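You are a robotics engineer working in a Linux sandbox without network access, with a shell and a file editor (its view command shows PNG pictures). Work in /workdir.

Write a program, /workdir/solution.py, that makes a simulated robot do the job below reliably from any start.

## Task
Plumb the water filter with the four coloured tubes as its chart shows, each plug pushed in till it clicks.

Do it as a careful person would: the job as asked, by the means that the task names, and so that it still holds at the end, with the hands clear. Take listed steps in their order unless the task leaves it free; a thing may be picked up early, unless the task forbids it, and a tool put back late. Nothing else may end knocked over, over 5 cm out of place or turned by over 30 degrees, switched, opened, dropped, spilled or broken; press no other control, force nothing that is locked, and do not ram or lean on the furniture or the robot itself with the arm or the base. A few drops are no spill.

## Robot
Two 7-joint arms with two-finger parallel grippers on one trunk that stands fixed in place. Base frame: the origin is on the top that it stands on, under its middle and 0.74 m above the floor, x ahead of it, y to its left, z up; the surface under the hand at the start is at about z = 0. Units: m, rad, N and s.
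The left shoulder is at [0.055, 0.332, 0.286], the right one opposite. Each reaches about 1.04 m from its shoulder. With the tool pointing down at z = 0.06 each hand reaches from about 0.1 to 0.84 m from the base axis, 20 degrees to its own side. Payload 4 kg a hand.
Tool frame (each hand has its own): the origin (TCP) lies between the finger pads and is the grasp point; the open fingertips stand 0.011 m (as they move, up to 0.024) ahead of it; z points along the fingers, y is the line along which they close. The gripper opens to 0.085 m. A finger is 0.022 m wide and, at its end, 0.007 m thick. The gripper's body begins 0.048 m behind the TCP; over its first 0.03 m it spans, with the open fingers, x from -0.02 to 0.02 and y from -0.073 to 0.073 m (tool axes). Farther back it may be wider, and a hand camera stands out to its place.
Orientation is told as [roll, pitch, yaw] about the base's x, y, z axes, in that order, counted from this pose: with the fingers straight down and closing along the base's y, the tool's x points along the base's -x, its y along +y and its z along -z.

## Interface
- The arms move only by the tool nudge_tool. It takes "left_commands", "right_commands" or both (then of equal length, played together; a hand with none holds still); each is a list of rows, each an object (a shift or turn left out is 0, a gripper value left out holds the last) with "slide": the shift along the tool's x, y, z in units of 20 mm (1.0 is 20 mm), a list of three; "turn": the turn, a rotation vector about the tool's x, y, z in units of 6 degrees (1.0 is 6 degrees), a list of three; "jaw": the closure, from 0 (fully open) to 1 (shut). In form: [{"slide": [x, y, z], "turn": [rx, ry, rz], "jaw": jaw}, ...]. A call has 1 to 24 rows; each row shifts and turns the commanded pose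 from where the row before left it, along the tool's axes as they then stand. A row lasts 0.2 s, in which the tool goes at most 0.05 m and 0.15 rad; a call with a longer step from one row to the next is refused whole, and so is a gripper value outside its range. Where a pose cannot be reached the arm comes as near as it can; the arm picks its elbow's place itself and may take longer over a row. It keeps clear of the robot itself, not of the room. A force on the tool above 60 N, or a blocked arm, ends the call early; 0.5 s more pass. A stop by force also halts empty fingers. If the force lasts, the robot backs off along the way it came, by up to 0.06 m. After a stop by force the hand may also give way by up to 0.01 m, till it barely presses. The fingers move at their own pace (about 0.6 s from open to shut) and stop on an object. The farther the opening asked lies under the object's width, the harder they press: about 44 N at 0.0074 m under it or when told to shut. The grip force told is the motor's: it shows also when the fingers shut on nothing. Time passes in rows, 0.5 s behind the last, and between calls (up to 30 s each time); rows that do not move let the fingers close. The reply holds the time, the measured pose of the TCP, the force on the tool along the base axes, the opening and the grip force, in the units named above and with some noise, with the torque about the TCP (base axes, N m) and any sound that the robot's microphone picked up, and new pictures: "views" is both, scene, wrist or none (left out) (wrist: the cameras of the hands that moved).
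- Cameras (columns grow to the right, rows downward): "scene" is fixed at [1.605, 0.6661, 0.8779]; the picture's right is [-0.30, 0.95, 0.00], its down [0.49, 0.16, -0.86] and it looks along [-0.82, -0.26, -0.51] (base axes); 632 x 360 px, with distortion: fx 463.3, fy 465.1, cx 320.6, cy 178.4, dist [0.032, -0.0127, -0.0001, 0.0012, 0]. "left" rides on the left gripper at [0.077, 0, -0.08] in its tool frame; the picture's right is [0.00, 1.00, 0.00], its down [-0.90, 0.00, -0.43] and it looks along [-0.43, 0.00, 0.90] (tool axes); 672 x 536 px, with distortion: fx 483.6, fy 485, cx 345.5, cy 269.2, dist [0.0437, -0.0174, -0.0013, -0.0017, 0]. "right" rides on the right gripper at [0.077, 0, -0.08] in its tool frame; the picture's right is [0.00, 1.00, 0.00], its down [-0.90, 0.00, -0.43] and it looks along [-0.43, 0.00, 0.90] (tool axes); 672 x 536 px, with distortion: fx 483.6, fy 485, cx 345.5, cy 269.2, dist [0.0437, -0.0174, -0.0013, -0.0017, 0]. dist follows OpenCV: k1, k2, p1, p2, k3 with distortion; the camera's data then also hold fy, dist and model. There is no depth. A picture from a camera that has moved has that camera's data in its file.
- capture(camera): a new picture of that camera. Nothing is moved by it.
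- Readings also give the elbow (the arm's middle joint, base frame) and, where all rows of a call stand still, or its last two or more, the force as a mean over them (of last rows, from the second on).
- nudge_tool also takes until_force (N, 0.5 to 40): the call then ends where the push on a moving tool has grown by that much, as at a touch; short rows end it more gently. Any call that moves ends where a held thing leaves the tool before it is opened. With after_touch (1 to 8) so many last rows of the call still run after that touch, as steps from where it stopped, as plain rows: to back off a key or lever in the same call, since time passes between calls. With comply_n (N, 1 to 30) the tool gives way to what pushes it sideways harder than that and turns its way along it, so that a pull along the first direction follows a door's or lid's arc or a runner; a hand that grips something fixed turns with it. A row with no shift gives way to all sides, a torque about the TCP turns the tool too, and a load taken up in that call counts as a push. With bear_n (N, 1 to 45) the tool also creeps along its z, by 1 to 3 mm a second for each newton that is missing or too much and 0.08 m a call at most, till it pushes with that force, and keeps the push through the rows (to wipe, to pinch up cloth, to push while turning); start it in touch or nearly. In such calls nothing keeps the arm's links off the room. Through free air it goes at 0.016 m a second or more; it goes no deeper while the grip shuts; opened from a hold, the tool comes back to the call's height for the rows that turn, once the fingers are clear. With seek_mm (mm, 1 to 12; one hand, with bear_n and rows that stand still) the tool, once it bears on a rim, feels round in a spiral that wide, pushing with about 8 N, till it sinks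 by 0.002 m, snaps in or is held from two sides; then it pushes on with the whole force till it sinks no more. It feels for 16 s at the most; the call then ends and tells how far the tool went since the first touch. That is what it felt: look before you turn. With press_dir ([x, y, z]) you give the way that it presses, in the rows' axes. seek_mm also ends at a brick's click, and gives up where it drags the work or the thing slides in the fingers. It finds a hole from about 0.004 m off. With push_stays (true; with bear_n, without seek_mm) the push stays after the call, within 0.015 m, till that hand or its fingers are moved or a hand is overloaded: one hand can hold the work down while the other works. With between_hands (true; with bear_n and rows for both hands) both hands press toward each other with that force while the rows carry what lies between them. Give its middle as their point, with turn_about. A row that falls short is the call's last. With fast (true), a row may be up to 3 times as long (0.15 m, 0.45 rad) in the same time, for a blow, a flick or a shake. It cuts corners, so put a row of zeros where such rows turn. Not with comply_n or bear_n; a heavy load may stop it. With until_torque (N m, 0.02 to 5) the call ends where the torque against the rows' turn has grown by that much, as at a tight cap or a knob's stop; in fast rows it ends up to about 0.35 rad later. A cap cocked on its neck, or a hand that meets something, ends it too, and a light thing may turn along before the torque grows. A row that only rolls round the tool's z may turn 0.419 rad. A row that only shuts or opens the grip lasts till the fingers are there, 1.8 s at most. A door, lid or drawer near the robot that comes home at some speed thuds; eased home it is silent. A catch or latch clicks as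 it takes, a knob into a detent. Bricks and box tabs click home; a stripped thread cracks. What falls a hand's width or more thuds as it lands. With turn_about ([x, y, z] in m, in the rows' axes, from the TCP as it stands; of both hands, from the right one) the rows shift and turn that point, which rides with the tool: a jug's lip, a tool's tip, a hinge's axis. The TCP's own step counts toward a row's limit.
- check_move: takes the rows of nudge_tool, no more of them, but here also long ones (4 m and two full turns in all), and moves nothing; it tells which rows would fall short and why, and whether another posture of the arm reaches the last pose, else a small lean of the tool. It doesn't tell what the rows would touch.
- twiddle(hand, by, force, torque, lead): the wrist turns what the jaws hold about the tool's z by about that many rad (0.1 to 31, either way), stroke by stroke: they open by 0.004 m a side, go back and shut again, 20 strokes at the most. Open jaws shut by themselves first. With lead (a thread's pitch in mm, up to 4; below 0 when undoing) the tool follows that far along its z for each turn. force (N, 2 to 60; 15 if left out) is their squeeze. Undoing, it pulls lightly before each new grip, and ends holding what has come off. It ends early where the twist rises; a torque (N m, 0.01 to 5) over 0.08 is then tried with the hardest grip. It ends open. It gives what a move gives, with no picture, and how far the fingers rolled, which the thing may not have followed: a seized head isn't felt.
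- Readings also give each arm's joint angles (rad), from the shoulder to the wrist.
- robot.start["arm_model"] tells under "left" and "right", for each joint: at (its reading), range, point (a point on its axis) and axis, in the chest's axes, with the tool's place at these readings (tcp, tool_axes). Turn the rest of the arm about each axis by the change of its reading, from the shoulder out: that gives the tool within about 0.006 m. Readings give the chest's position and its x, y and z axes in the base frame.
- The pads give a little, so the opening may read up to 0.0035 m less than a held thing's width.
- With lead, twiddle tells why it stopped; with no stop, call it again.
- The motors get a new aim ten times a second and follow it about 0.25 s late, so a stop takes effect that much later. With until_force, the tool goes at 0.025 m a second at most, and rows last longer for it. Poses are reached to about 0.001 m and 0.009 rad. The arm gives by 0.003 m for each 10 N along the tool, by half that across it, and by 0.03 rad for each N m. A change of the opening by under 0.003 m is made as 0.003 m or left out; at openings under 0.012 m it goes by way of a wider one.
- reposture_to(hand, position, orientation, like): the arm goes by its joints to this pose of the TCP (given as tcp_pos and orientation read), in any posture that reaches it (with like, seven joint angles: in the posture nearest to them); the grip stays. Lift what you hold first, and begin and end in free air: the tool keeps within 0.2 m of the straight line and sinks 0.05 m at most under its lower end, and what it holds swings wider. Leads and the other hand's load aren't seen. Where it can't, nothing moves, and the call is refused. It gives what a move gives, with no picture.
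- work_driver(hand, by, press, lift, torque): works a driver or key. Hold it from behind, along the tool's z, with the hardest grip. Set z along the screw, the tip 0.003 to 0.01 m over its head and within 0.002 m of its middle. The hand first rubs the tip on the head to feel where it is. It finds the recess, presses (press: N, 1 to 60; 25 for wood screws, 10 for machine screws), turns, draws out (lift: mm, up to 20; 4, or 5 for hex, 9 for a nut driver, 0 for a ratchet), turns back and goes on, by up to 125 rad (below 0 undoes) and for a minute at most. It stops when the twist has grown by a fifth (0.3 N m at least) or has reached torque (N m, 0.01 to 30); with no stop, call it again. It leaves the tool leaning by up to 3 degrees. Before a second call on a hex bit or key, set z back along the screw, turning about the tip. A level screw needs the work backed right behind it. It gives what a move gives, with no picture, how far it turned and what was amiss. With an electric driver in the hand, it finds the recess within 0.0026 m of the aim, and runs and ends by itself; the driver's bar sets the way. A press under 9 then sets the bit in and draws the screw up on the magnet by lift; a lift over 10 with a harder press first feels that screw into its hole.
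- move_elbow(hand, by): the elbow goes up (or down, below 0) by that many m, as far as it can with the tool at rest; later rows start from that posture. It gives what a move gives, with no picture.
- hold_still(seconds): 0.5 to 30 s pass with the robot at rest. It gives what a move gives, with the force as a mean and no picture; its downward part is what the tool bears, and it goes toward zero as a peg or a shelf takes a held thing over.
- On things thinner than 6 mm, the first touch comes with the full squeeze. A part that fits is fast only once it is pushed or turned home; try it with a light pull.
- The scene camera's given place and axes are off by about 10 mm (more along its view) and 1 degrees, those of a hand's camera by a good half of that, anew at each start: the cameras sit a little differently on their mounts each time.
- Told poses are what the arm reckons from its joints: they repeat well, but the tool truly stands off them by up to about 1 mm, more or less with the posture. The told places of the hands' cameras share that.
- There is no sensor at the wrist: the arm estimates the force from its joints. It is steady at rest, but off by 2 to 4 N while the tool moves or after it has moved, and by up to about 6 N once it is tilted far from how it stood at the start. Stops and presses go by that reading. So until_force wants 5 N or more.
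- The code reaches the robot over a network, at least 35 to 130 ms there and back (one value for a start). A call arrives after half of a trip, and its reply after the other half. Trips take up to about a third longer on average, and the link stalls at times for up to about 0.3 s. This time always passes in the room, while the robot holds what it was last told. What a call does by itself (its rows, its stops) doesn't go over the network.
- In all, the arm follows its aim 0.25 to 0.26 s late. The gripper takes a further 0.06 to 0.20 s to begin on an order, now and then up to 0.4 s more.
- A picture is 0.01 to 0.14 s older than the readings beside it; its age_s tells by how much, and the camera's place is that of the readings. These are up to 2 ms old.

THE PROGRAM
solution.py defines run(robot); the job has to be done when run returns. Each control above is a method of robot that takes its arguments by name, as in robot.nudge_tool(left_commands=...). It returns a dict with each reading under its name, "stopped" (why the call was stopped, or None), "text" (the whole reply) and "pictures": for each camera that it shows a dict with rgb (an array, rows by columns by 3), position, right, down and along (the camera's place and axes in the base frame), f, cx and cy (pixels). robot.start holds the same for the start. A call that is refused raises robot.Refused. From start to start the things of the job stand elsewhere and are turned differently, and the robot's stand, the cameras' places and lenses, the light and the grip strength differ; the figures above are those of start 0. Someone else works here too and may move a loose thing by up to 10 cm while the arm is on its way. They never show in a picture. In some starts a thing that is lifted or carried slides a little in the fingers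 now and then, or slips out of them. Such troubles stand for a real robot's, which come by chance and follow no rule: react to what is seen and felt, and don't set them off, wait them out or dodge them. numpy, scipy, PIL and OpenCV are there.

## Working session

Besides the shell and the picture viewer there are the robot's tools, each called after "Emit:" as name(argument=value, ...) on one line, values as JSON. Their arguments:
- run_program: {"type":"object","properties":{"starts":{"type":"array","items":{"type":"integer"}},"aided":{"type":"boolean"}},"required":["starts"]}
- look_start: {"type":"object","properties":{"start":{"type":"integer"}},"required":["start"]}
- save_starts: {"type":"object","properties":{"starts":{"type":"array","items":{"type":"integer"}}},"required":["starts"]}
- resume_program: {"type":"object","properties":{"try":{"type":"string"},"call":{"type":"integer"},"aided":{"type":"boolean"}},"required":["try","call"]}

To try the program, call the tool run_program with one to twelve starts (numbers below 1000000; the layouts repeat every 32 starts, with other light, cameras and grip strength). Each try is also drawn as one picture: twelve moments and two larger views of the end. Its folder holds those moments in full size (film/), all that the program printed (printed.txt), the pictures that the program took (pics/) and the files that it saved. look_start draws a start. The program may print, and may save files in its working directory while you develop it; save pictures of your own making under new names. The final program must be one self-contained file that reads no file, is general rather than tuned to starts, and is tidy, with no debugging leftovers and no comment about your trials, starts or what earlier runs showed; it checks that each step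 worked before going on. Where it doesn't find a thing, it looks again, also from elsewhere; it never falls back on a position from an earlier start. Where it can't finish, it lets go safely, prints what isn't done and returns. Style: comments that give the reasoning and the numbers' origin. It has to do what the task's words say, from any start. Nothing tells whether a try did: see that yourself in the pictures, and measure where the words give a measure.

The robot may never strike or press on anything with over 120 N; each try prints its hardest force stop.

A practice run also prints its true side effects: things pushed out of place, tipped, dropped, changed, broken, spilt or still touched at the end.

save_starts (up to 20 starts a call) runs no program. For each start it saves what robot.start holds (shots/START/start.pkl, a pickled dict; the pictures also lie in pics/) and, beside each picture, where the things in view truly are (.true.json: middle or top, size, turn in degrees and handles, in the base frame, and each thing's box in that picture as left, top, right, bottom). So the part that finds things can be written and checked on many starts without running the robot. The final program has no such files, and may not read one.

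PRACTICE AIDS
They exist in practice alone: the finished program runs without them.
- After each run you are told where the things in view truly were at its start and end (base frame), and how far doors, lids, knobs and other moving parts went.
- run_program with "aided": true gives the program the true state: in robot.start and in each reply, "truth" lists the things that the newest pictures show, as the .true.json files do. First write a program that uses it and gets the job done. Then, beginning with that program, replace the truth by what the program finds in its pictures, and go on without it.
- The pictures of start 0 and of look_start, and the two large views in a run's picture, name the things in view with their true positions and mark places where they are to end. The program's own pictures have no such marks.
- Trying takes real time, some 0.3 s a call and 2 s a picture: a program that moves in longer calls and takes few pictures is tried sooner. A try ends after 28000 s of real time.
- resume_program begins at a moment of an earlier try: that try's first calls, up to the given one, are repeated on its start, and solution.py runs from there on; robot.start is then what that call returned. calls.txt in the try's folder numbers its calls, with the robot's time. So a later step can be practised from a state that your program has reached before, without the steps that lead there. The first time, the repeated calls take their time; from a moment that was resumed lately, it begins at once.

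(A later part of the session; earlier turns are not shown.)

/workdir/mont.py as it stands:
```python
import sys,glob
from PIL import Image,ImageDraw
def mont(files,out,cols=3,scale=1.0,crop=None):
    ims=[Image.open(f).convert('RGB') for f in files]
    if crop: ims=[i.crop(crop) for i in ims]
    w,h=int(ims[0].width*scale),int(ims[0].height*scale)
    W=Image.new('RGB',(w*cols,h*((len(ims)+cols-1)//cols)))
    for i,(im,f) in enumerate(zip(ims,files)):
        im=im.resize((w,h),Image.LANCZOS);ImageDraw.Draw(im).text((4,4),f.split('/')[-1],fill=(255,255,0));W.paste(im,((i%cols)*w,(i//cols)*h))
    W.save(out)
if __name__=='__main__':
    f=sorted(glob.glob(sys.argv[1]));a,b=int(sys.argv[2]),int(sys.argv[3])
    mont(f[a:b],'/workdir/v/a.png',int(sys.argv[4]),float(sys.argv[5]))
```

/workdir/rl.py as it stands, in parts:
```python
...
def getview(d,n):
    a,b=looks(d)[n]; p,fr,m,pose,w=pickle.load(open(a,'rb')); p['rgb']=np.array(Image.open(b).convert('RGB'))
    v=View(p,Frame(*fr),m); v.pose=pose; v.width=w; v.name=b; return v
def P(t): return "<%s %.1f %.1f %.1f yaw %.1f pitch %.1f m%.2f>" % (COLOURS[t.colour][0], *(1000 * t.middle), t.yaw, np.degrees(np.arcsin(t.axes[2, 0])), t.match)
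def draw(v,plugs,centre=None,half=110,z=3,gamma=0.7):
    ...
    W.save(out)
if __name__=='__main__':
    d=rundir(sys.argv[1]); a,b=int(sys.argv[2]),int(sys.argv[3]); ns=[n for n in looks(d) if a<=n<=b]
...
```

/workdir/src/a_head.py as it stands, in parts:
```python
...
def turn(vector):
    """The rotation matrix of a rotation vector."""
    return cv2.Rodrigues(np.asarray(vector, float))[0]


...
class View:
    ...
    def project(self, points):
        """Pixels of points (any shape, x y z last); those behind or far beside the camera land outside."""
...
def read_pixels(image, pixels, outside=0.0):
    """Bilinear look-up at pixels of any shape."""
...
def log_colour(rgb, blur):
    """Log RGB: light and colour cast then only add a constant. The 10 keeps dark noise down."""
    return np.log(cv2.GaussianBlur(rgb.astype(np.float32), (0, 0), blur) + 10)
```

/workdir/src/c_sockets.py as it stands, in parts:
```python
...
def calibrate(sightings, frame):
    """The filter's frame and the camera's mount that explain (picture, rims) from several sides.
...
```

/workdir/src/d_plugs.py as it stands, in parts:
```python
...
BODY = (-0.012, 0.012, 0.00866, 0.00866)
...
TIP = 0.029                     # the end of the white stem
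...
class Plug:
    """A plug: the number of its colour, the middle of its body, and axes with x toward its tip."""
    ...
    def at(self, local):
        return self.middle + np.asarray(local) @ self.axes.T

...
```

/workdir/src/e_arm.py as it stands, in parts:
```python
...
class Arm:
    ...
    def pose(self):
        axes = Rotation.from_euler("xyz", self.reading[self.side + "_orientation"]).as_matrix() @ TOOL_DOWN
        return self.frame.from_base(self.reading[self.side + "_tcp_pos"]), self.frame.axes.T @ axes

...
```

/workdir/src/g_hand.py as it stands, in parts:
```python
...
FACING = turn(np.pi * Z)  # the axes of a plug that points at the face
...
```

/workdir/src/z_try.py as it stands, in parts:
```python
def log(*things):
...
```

```bash
cd /workdir && for s in 10 17 25 16 15 2 18 28; do echo "## $s"; grep -B3 "TROUBLE missed" runs/012_start$s/log.txt | grep -v "^--\|TROUBLE" | sed 's/stopped in row \([0-9]*\).*measured one/STOP\1/; s/stopped in row.*the comm[a-z ]*/STOP/; s/free.*lying//' | cut -c1-130 | paste - - - ; done; ls runs/012_start15/pics | grep png | tr '\n' ' '
```

```text
## 10
pick red roll 0  <r 122.9 -4.5 8.0 yaw -24.3 pitch 0.0 m0.94>	down STOP[0.0002, -0.0002, 0.0097] [0.7, 0.7, -1.6]	width 0.005
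pick red roll 0  <r 122.8 -3.2 8.0 yaw -24.6 pitch 0.0 m0.92>	down STOP[0.0002, 0.0004, 0.0111] [1.1, -0.1, 0.6]	width 0.005
pick red roll 0  <r 125.4 -2.7 8.0 yaw -27.3 pitch -0.0 m0.83>	down STOP[-0.0005, -0.0001, 0.0092] [0.3, 0.7, -1.6]	width 0.0119
pick red roll 0  <r 123.5 -2.0 8.0 yaw -25.9 pitch 0.0 m0.93>	down STOP[0.0002, 0.0003, 0.0097] [1.3, 0.7, -1.6]	width 0.005
## 17
pick red roll 5  <r 126.0 127.5 8.0 yaw 5.0 pitch 0.0 m0.96>	down STOP[0.0009, 0.0001, 0.0115] [-0.4, -1.3, 1.5]	width 0.0053
## 25
pick blue roll 0  <b 88.3 5.3 8.0 yaw 50.4 pitch -0.1 m0.96>	down STOP[0.0004, 0.0012, 0.0141] [-2.0, 0.6, 0.5]	width 0.0
## 16
pick red roll 0  <r 82.8 5.4 8.0 yaw 15.3 pitch -0.0 m0.98>	down STOP[-0.0032, 0.0013, 0.0087] [1.1, -0.7, 3.6]	width 0.0015
## 15
pick green roll 0  <g 119.8 -74.8 8.0 yaw 36.8 pitch 0.0 m0.90>	down None [-0.0001, 0.0013, 0.001] [-1.3, 1.0, 2.6]	width 0.0
pick green roll 0  <g 164.9 155.9 8.0 yaw -71.1 pitch -0.0 m0.99>	down STOP[-0.0008, 0.0006, 0.0063] [-2.6, -0.8, 0.8]	width 0.0
pick green roll 0  <g 154.6 151.8 8.0 yaw -79.4 pitch 0.0 m1.00>	down STOP[-0.0004, -0.0002, 0.0108] [-2.8, 3.5, 1.6]	width 0.0
## 2
pick blue roll 0  <b 99.6 4.2 8.0 yaw 53.5 pitch -0.1 m0.97>	down STOP[0.0, -0.0006, 0.0114] [-0.4, -1.3, 0.0]	width 0.0
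pick green roll 10  <g 145.0 138.1 8.0 yaw 1.3 pitch -0.0 m1.00>	down None [0.0005, -0.0004, -0.0005] [-2.3, -0.4, 2.3]	width 0.0047
## 18
pick red roll 0  <r 54.7 3.2 8.0 yaw 25.2 pitch -0.0 m0.98>	down STOP[0.0006, 0.0016, 0.023] [0.4, 2.3, 5.4]	width 0.0
pick red roll 0  <r 55.2 5.5 8.0 yaw 24.0 pitch 0.0 m1.00>	down STOP[0.0002, 0.0006, 0.0249] [-2.8, 0.9, 7.8]	width 0.0
## 28
pick red roll 0  <r 19.5 -27.6 8.0 yaw -9.3 pitch 0.1 m0.77>	down None [0.0002, 0.0002, -0.0002] [1.4, 1.0, 1.6]	width 0.0106
000_left.png 000_right.png 000_scene.png 013_left.png 015_left.png 020_left.png 023_left.png 025_left.png 027_left.png 034_left.png 037_left.png 040_left.png 043_left.png 048_left.png 054_left.png 071_left.png 075_left.png 078_left.png 082_left.png 086_left.png 095_left.png 113_left.png 117_left.png 120_left.png 123_left.png 128_left.png 132_left.png 145_left.png 148_left.png 151_left.png 154_left.png 159_left.png 163_left.png 175_left.png 179_left.png 181_left.png 184_left.png 189_left.png 194_left.png 203_left.png 207_left.png 209_left.png 212_left.png 217_left.png 221_left.png 232_left.png 235_left.png 237_left.png 241_left.png 245_left.png 250_left.png 253_left.png 256_left.png 260_left.png 264_left.png 268_left.png 277_left.png 280_left.png 283_left.png 286_left.png 290_left.png 296_left.png 298_left.png 301_left.png 305_left.png 311_left.png 313_left.png 
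```

```bash
cd /workdir && python - <<'EOF'
import glob,re
from mont import mont
# pictures: calibrate(7 incl chart) then per attempt: survey 2, pre-grasp, ...
fs=[]
for s in (25,2,15,16,18,17):
    d=f'runs/012_start{s}'; ps=[p for p in sorted(glob.glob(d+'/pics/*.png')) if '/000_' not in p]
    L=open(d+'/log.txt').read().splitlines(); k=1+sum(l.startswith('rims') for l in L)+1; got=0
    for i,l in enumerate(L):
        if l.startswith('==='): k+=2
        elif l.startswith(('pick','held','before','SEEK','seated')): k+=1
        elif l.startswith('TROUBLE'):
            if 'gone' in l: k+=1
            if 'missed' in l and (got==0 or s==15 and got==1): fs+=ps[k-1:k+1]
            got+='missed' in l
            k+=1
print(fs); mont(fs,'v/a.png',4,0.68)
EOF
```

```text
['runs/012_start25/pics/078_right.png', 'runs/012_start25/pics/083_right.png', 'runs/012_start2/pics/088_left.png', 'runs/012_start2/pics/093_left.png', 'runs/012_start15/pics/241_left.png', 'runs/012_start15/pics/245_left.png', 'runs/012_start15/pics/286_left.png', 'runs/012_start15/pics/290_left.png', 'runs/012_start16/pics/169_right.png', 'runs/012_start16/pics/173_right.png', 'runs/012_start18/pics/194_left.png', 'runs/012_start18/pics/200_left.png', 'runs/012_start17/pics/181_left.png', 'runs/012_start17/pics/186_left.png']
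```

View /workdir/v/a.png

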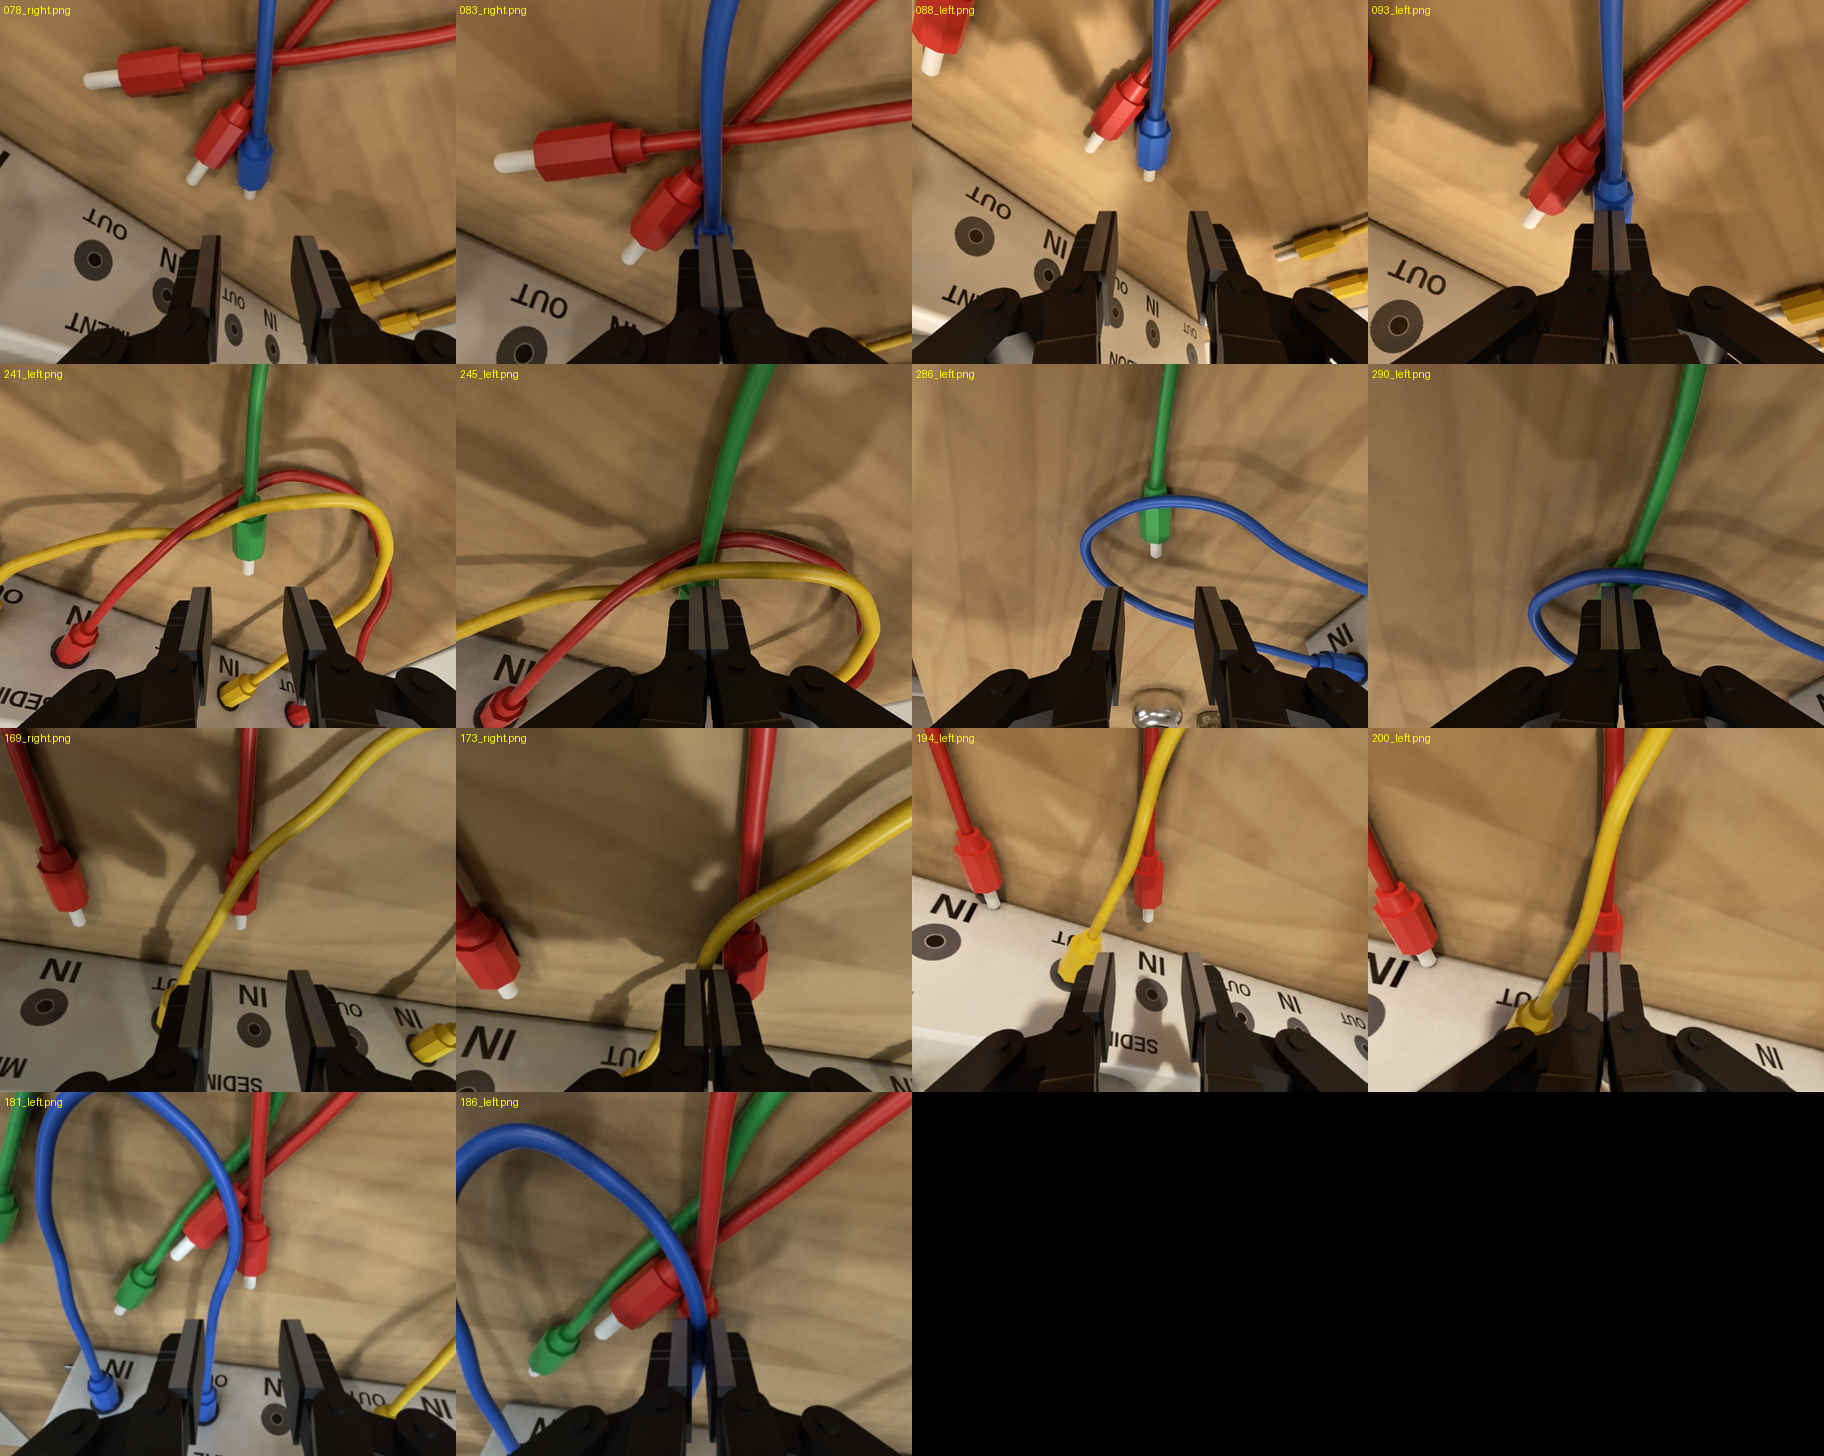

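```bash
cd /workdir && cat > t_edge.py <<'EOF'
from rl import *
def edge_points():
    """Short pieces (both ends) of the edges that show from behind and above."""
    def corner(along, radius, degrees):
        return np.array([along, radius * np.cos(np.radians(degrees)), radius * np.sin(np.radians(degrees))])
    back, front, radius = BODY[:3]
    edges = [(corner(front, radius, a), corner(front, radius, a + 45)) for a in (22.5, 67.5, 112.5)]
    edges += [(corner(back, radius, a), corner(back, radius, a + 45)) for a in (22.5, 67.5, 112.5, 202.5, 292.5)]
    edges += [(corner(back, radius, a), corner(front, radius, a)) for a in (67.5, 112.5)]
    edges += [(corner(TIP, 0.00315, a), corner(TIP, 0.00315, a + 30)) for a in (45, 75, 105)]
    return np.array([(a + share * (b - a), a + (share + 0.01) * (b - a)) for a, b in edges for share in np.arange(0.15, 0.9, 0.14)])
def climb(score, size, rounds=((1.0, 4000), (0.4, 1500), (0.15, 800), (0.06, 400))):
    random, best = np.random.default_rng(0), np.zeros(size)
    for spread, count in rounds:
        trials = np.vstack([best, best + spread * random.normal(size=(count, size))])
        scores = score(trials)
        best = trials[scores.argmax()]
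    return best, scores.max()
def fit_edges(view, guess, shift, spin, lam=0.004):
    image = log_colour(view.rgb, 0.9)
    pieces = edge_points()
    along = np.diff(view.project(guess.at(pieces)), axis=1)[:, 0]
    across = 1.3 * along[:, ::-1] * (1, -1) / np.linalg.norm(along, axis=1, keepdims=True)
    def score(trials):
        turned = pieces[:, 0] @ Rotation.from_rotvec(trials[:, 3:] * spin).as_matrix().transpose(0, 2, 1)
        pixels = view.project(guess.at(turned + trials[:, None, :3] * shift))
        step = np.linalg.norm(read_pixels(image, pixels + across) - read_pixels(image, pixels - across), axis=2)
        return np.sqrt(step).mean(axis=1) - lam * (trials ** 2).sum(axis=1)
    best, s = climb(score, 6)
    return Plug(guess.colour, guess.at(best[:3] * shift), guess.axes @ turn(best[3:] * spin), s)
def parse(t):
    m=re.findall(r'<(\w) ([-\d.]+) ([-\d.]+) ([-\d.]+) yaw ([-\d.]+) pitch ([-\d.]+) m([\d.]+)>',t)
    return [Plug('rygb'.index(x[0]),np.array(x[1:4],float)/1000,turn(np.radians(float(x[4]))*Z)@FACING@turn(-np.radians(float(x[5]))*Y)) for x in m]
if __name__=='__main__':
  ims=[]
  for d in sorted(glob.glob('runs/013*')):
    n=0
    for l in open(d+'/log.txt'):
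        if 'LOOK' in l: n=int(l.split()[1])
        if l.startswith(('held','before')):
            g,s=parse(l); v=getview(d,n); a=g.axes[:,0]; y=v.pose[1][:,1]; g.axes=np.c_[a,y,np.cross(a,y)]
            t=time.time(); f=fit_edges(v,g,np.array([0.002,0.001,0.002]),np.array([0.02,0.08,0.02]))
            print(d[-7:],n,l[:4],'edge',(1000*(f.middle-g.middle)@g.axes).round(1),'pitch %.1f'%np.degrees(np.arcsin(f.axes[2,0])),'s %.2f'%f.match,'region',(1000*(s.middle-g.middle)@g.axes).round(1),'pitch %.1f'%np.degrees(np.arcsin(s.axes[2,0])))
            if l[0]=='b': ims.append(draw(v,[f],half=80,z=2))
  ims=(ims+[ims[0]*0]*5)[:15]
  Image.fromarray(np.vstack([np.hstack(ims[i:i+5]) for i in(0,5,10)])).save('v/a.png'); print(time.time()-t)
EOF
python t_edge.py
```

```text
start19 41 held edge [-0.6  0.7  0.2] pitch -0.2 s 0.79 region [-0.2  0.7 -0.1] pitch 0.0
start19 45 befo edge [ 0.6  0.1 -0. ] pitch 0.2 s 0.93 region [ 0.8  0.3 -0.1] pitch -0.7
start19 70 held edge [-3.   0.9  1.6] pitch -7.7 s 0.71 region [-0.2  0.8 -0.1] pitch -1.8
start19 74 befo edge [-1.5  0.5  0.6] pitch -2.9 s 0.88 region [-0.3  0.4 -0. ] pitch -2.2
_start2 41 held edge [ 0.5  0.4 -0.3] pitch 0.3 s 0.95 region [ 0.2  0.6 -0. ] pitch -0.2
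_start2 46 befo edge [-0.2 -0.   0.3] pitch 0.4 s 0.87 region [0.3 0.1 0.2] pitch -0.8
_start2 101 held edge [-1.3  0.5  0.9] pitch -6.2 s 0.81 region [-0.1  0.3 -0.2] pitch -1.6
_start2 105 befo edge [-0.6  0.8  0.5] pitch -4.5 s 0.92 region [0.1 0.6 0.2] pitch -4.5
_start2 131 held edge [ 1.   0.2 -0.8] pitch 0.6 s 0.77 region [ 0.4 -0.  -0.1] pitch 0.4
_start2 135 befo edge [ 1.2  0.8 -1. ] pitch 0.5 s 0.90 region [ 1.3  0.5 -0.9] pitch 0.8
_start2 165 held edge [ 0.8  0.5 -0.8] pitch 0.7 s 0.81 region [0.  0.4 0. ] pitch 0.4
_start2 191 held edge [ 0.3 -0.  -0.2] pitch 0.1 s 0.70 region [-0.4  0.1 -0.1] pitch -0.1
_start2 197 befo edge [3.  0.1 4.5] pitch 0.3 s 0.59 region [ 1.5  0.4 -0.1] pitch -3.8
_start2 229 held edge [ 0.7  0.1 -0.5] pitch 0.1 s 0.84 region [-0.6  0.3 -0. ] pitch 0.3
_start2 233 befo edge [0.9 0.3 0.3] pitch -0.1 s 0.92 region [0.3 0.3 0.9] pitch -1.4
_start8 39 held edge [ 1.6  2.6 -1.3] pitch 0.6 s 0.82 region [-0.3  2.4 -0. ] pitch 0.1
_start8 43 befo edge [ 0.6 -0.3  0.2] pitch 0.0 s 0.96 region [1.2 0.1 0. ] pitch -0.8
_start8 69 held edge [-0.2  2.7  0.6] pitch -7.0 s 0.75 region [ 0.1  2.5 -0.1] pitch -1.8
_start8 73 befo edge [-2.1  0.   1.1] pitch -5.0 s 0.96 region [ 0.3 -0.  -0.1] pitch -3.6
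_start8 103 held edge [-0.5  1.6 -0.3] pitch -0.4 s 0.64 region [ 0.6  1.7 -0.4] pitch -1.0
_start8 107 befo edge [0.7 0.6 0. ] pitch 1.2 s 0.85 region [ 1.4  0.5 -0.4] pitch 1.4
_start8 130 held edge [ 0.1  2.2 -0.3] pitch 0.0 s 0.77 region [ 0.2  1.9 -0.2] pitch 0.2
_start8 134 befo edge [-0.8  0.9 -0.6] pitch -0.1 s 0.91 region [ 0.5  0.6 -1.3] pitch 1.0
_start8 161 held edge [ 1.3  2.4 -0.6] pitch -0.0 s 0.72 region [ 0.   2.4 -0. ] pitch 0.0
_start8 165 befo edge [ 2.2  0.5 -1. ] pitch 0.5 s 0.93 region [0.7 0.5 0.1] pitch -1.4
_start8 188 held edge [0.8 1.4 0.1] pitch -0.0 s 0.75 region [0.3 1.6 0.2] pitch 0.0
_start8 192 befo edge [ 2.8  1.2 -0.6] pitch 0.4 s 0.92 region [0.3 1.2 1. ] pitch -2.0
_start8 216 held edge [-0.9  2.2  0.2] pitch -0.2 s 0.68 region [-0.3  2.2  0. ] pitch 0.2
_start8 222 befo edge [ 0.4  0.1 -1.1] pitch 0.0 s 0.92 region [-0.2  0.1 -0.5] pitch -0.9
_start8 247 held edge [-2.7  1.3 -2.6] pitch -2.6 s 0.56 region [-2.9  1.  -1.2] pitch -1.6
_start8 251 befo edge [ 0.9  1.8 -0.4] pitch -1.0 s 0.81 region [ 1.1  1.4 -0.1] pitch -4.0
0.7631058692932129
```

View /workdir/v/a.png

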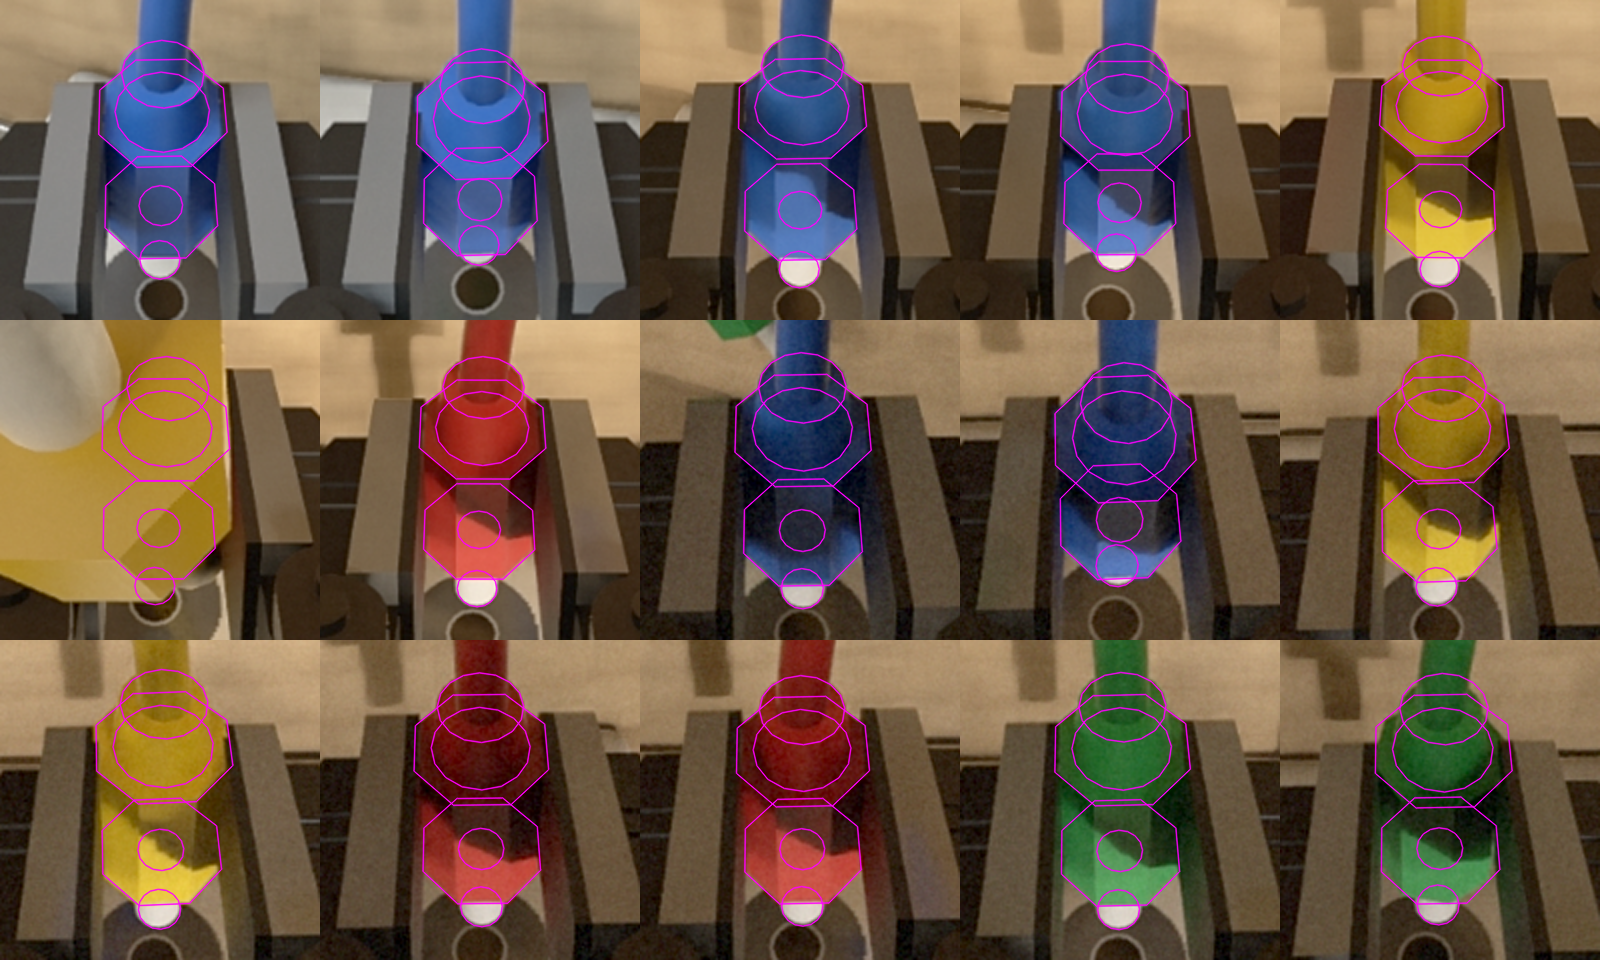

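```bash
cd /workdir && ls -la . src && cat build.sh && cat src/a_head.py src/b_locate.py
```

```text
.:
total 204
drwxr-xr-x  8 agent agent  4096 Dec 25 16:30 .
drwxr-xr-x 22 root  root   4096 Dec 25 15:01 ..
-rw-r--r--  1 agent agent   422 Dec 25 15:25 ba0.pkl
-rw-r--r--  1 agent agent  2951 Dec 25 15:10 ba0.py
-rw-r--r--  1 agent agent   422 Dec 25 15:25 ba0_old.pkl
-rw-r--r--  1 agent agent  1094 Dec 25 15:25 ba1.py
-rwxr-xr-x  1 agent agent    71 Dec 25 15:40 build.sh
-rw-r--r--  1 agent agent  1278 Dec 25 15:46 data.py
-rw-r--r--  1 agent agent   544 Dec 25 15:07 dev.py
-rw-r--r--  1 agent agent   592 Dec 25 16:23 e1.py
-rw-r--r--  1 agent agent  2115 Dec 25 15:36 fake.py
-rw-r--r--  1 agent agent  1171 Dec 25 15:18 kin.py
-rw-r--r--  1 agent agent  1925 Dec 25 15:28 l0.txt
-rw-r--r--  1 agent agent  1934 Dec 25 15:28 l1.txt
-rw-r--r--  1 agent agent  1746 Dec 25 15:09 lib0.py
-rw-r--r--  1 agent agent  2138 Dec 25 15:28 loc0.pkl
-rw-r--r--  1 agent agent  2138 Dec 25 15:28 loc1.pkl
-rw-r--r--  1 agent agent  2252 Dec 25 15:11 m1.py
-rw-r--r--  1 agent agent   626 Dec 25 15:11 m2.py
-rw-r--r--  1 agent agent   534 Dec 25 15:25 m3.py
-rw-r--r--  1 agent agent   897 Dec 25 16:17 mkexp.py
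-rw-r--r--  1 agent agent   691 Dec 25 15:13 mont.py
drwxr-xr-x  2 agent agent  4096 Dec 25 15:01 pics
-rw-r--r--  1 agent agent  2449 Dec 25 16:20 rl.py
drwxr-xr-x 39 agent agent  4096 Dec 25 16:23 runs
drwxr-xr-x 74 agent agent  4096 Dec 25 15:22 shots
-rw-r--r--  1 agent agent 50308 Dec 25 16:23 solution.py
drwxr-xr-x  2 agent agent  4096 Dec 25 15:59 src
drwxr-xr-x  3 agent agent  4096 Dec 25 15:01 start0
-rw-r--r--  1 agent agent   285 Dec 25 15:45 t36.py
-rw-r--r--  1 agent agent  1380 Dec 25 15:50 t_arm.py
-rw-r--r--  1 agent agent  1804 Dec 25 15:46 t_col.py
-rw-r--r--  1 agent agent  3121 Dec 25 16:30 t_edge.py
-rw-r--r--  1 agent agent  1279 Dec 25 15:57 t_fin.py
-rw-r--r--  1 agent agent   980 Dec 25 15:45 t_go.py
-rw-r--r--  1 agent agent   600 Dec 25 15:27 t_loc.py
-rw-r--r--  1 agent agent  1261 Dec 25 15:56 t_plug.py
-rw-r--r--  1 agent agent   344 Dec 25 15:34 t_st.py
drwxr-xr-x  2 agent agent  4096 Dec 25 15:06 v

src:
total 68
drwxr-xr-x 2 agent agent  4096 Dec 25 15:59 .
drwxr-xr-x 8 agent agent  4096 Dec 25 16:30 ..
-rw-r--r-- 1 agent agent  4804 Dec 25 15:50 a_head.py
-rw-r--r-- 1 agent agent  3477 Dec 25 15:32 b_locate.py
-rw-r--r-- 1 agent agent  3396 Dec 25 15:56 c_sockets.py
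-rw-r--r-- 1 agent agent  7078 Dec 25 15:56 d_plugs.py
-rw-r--r-- 1 agent agent 14036 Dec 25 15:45 e_arm.py
-rw-r--r-- 1 agent agent  4006 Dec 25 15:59 f_start.py
-rw-r--r-- 1 agent agent  7056 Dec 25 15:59 g_hand.py
-rw-r--r-- 1 agent agent  1883 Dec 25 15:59 h_job.py
-rw-r--r-- 1 agent agent  2217 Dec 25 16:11 z_try.py
#!/bin/bash
cd /workdir; cat src/[a-y]_*.py ${1:+src/$1} > solution.py
"""Plumb the water filter: find it, read its chart, and plug in the four tubes with one hand.

Nearly everything is reckoned in the filter's frame: the origin lies on the table under the middle
of the face with the sockets, x points out of that face, y along it to a viewer's right, z up.
Lengths are in metres. The sizes of the filter and the plugs were measured in hand-camera pictures.
"""
import functools
import itertools

import cv2
import numpy as np
from scipy.optimize import least_squares, minimize
from scipy.spatial import ConvexHull
from scipy.spatial.transform import Rotation

X, Y, Z = np.eye(3)
COLOURS = ("red", "yellow", "green", "blue")

# The filter: eight sockets in a row, each a dark disc round a hole, and above them the chart,
# which draws that row to a smaller scale as eight black dots with a coloured line under each.
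SOCKET_Y = np.array([-0.215, -0.146, -0.094, -0.026, 0.026, 0.094, 0.146, 0.215])
SOCKETS = np.c_[np.zeros(8), SOCKET_Y, np.full(8, 0.040)]
DISC_RADIUS = 0.011
CHART_X = -0.091
DOTS = np.c_[np.full(8, CHART_X), 0.813 * SOCKET_Y, np.full(8, 0.414)]
DOT_RADIUS = 0.0058


# ---------------------------------------------------------------- geometry and cameras

def turn(vector):
    """The rotation matrix of a rotation vector."""
    return cv2.Rodrigues(np.asarray(vector, float))[0]


def turn_vector(matrix):
    return Rotation.from_matrix(matrix).as_rotvec()


def unit(vector):
    return vector / np.linalg.norm(vector)


class Frame:
    """An upright frame that stands on the table, given by its place and yaw in the base frame."""

    def __init__(self, x=0.0, y=0.0, yaw=0.0):
        self.numbers = np.array([x, y, yaw])
        self.origin = np.array([x, y, 0.0])
        self.axes = turn(yaw * Z)

    def from_base(self, points):
        return (np.asarray(points) - self.origin) @ self.axes

    def to_base(self, points):
        return np.asarray(points) @ self.axes.T + self.origin


class View:
    """A picture and its camera in a frame. mount is how the camera truly sits, as a shift and a
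    rotation vector in the camera's own axes."""

    def __init__(self, picture, frame=Frame(), mount=np.zeros(6)):
        self.picture = picture
        self.rgb = picture["rgb"]
        told = Rotation.from_matrix(np.array([picture[k] for k in ("right", "down", "along")]).T).as_matrix()
        self.position = frame.from_base(picture["position"] + told @ mount[:3])
        self.axes = frame.axes.T @ told @ turn(mount[3:])
        self.focal = np.array([picture["f"], picture.get("fy", picture["f"])])
        self.centre = np.array([picture["cx"], picture["cy"]])
        self.dist = np.array(picture.get("dist", np.zeros(5)), float)

    def project(self, points):
        """Pixels of points (any shape, x y z last); those behind or far beside the camera land outside."""
        local = (points - self.position) @ self.axes
        depth = np.maximum(local[..., 2], 1e-4)
        x, y = np.clip(local[..., 0] / depth, -1.5, 1.5), np.clip(local[..., 1] / depth, -1.5, 1.5)
        k1, k2, p1, p2, k3 = self.dist
        r2 = np.minimum(x * x + y * y, 2.0)
        gain = 1 + r2 * (k1 + r2 * (k2 + r2 * k3))
        u = x * gain + 2 * p1 * x * y + p2 * (r2 + 2 * x * x)
        v = y * gain + p1 * (r2 + 2 * y * y) + 2 * p2 * x * y
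        return np.stack([u, v], -1) * self.focal + self.centre

    def ray(self, pixel):
        flat = cv2.undistortPoints(((np.asarray(pixel, float) - self.centre) / self.focal).reshape(1, 1, 2),
                                   np.eye(3), self.dist).ravel()
        return self.axes @ np.r_[flat, 1.0]

    def sample(self, image, points, outside=0.0):
        """What an image of the picture's size holds where these points appear."""
        return read_pixels(image, self.project(points), outside)

    def tints(self):
        return tint_maps(self)

    def hiding(self, colour):
        """Where tubes of the other colours show."""
        return np.max([self.tints[other] for other in range(len(COLOURS)) if other != colour], axis=0)


def read_pixels(image, pixels, outside=0.0):
    """Bilinear look-up at pixels of any shape."""
    flat = pixels.reshape(-1, 2).astype(np.float32)
    count, row = len(flat), 1024          # remap takes no side over 32767, so fold the list into rows
    flat = np.pad(flat, ((0, -count % row), (0, 0))).reshape(-1, row, 2)
    values = cv2.remap(image, flat, None, cv2.INTER_LINEAR, borderValue=(outside,) * 4)
    return values.reshape((-1,) + image.shape[2:])[:count].reshape(pixels.shape[:-1] + image.shape[2:])


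def log_colour(rgb, blur):
    """Log RGB: light and colour cast then only add a constant. The 10 keeps dark noise down."""
    return np.log(cv2.GaussianBlur(rgb.astype(np.float32), (0, 0), blur) + 10)


# ---------------------------------------------------------------- finding the filter roughly

# Coloured patches as (middle, ways to white next to it, log colour against that white, weight).
LABELS = [((-0.017, y, 0.152), [(0, 0, 0.055), (0, 0, -0.045)], colour, 2.0) for y, colour in
          ((-0.12, (-1.0, -1.0, -1.0)), (0.0, (-0.12, -0.5, -1.2)), (0.12, (-1.0, -0.25, -0.25)))]
SWATCHES = [((CHART_X, -0.177, z), [(0, -0.026, 0)], colour, 1.0) for z, colour in
            ((0.323, (-0.2, -1.6, -1.6)), (0.299, (0.0, -0.15, -1.8)),
             (0.275, (-1.6, -0.4, -1.1)), (0.251, (-1.6, -0.85, 0.0)))]
SPOTS = ([(s, [(0, 0.02, 0), (0, -0.02, 0), (0, 0, 0.017)], (-1.0, -1.0, -1.0), 0.7) for s in SOCKETS]
         + [(d, [(0, 0.014, 0), (0, -0.014, 0)], (-1.0, -1.0, -1.0), 0.4) for d in DOTS])


def patch_score(view, image, poses, patches):
    """How well the patches show at each pose (x, y, z, yaw) of the filter. A hidden patch only
    fails to add its share, so an arm in front of the filter does no harm."""
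    cos, sin = np.cos(poses[:, 3]), np.sin(poses[:, 3])

    def colour_at(p):
        placed = poses[:, :3] + np.c_[cos * p[0] - sin * p[1], sin * p[0] + cos * p[1], np.full(len(poses), p[2])]
        return view.sample(image, placed, np.nan)

    shade_counts_half = np.eye(3) - 0.5 / 3
    total = 0
    for middle, ways, colour, weight in patches:
        expected = shade_counts_half @ colour
        inner = colour_at(middle)
        shares = []
        for way in ways:
            seen = np.nan_to_num(inner - colour_at(np.add(middle, way))) @ shade_counts_half
            size = np.linalg.norm(seen, axis=1) + 1e-6
            strength = np.tanh(2.5 * size / np.linalg.norm(expected))
            shares.append(strength * np.clip((seen @ unit(expected) / size - 0.6) / 0.35, 0, 1))
        total = total + weight * np.min(shares, axis=0)
    facing = (view.position[0] - poses[:, 0]) * cos + (view.position[1] - poses[:, 1]) * sin > 0.05
    return total * facing


def refine_place(view, image, pose):
    """A shrinking random search round a pose of the filter; gives the best pose and its score."""
    random = np.random.default_rng(0)
    for spread, count in ((1.0, 5000), (0.4, 1500), (0.15, 500)):
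        trials = np.vstack([pose, pose + spread * random.normal(size=(count, 4)) * (0.015, 0.015, 0.012, 0.1)])
        scores = patch_score(view, image, trials, LABELS + SWATCHES + SPOTS)
        pose = trials[scores.argmax()]
    return pose, scores.max()


def locate_filter(picture):
    """The filter's frame to a few centimetres, or None. A grid over everything within reach is tried
    on the big labels, then its best places are refined on all marks. The height is left free by
    3 cm, since a camera's axes may be a degree off. Half of the marks' weight must show."""
    view = View(picture)
    grid = np.stack(np.meshgrid(np.arange(0.1, 1.0, 0.02), np.arange(-0.9, 0.9, 0.02), (-0.025, 0, 0.025),
                                np.radians(np.arange(0, 360, 8))), -1).reshape(-1, 4)
    scores = patch_score(view, log_colour(view.rgb, 1.5), grid, LABELS)
    image = log_colour(view.rgb, 0.7)
    found = []
    for _ in range(25):
        pose = grid[scores.argmax()]
        scores[np.abs((grid - pose) / (0.035, 0.035, 0.03, 0.2)).max(axis=1) < 1] = 0
        found.append(refine_place(view, image, pose))
    pose, score = max(found, key=lambda f: f[1])
    return Frame(*pose[[0, 1, 3]]) if score > 9.5 else None
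```

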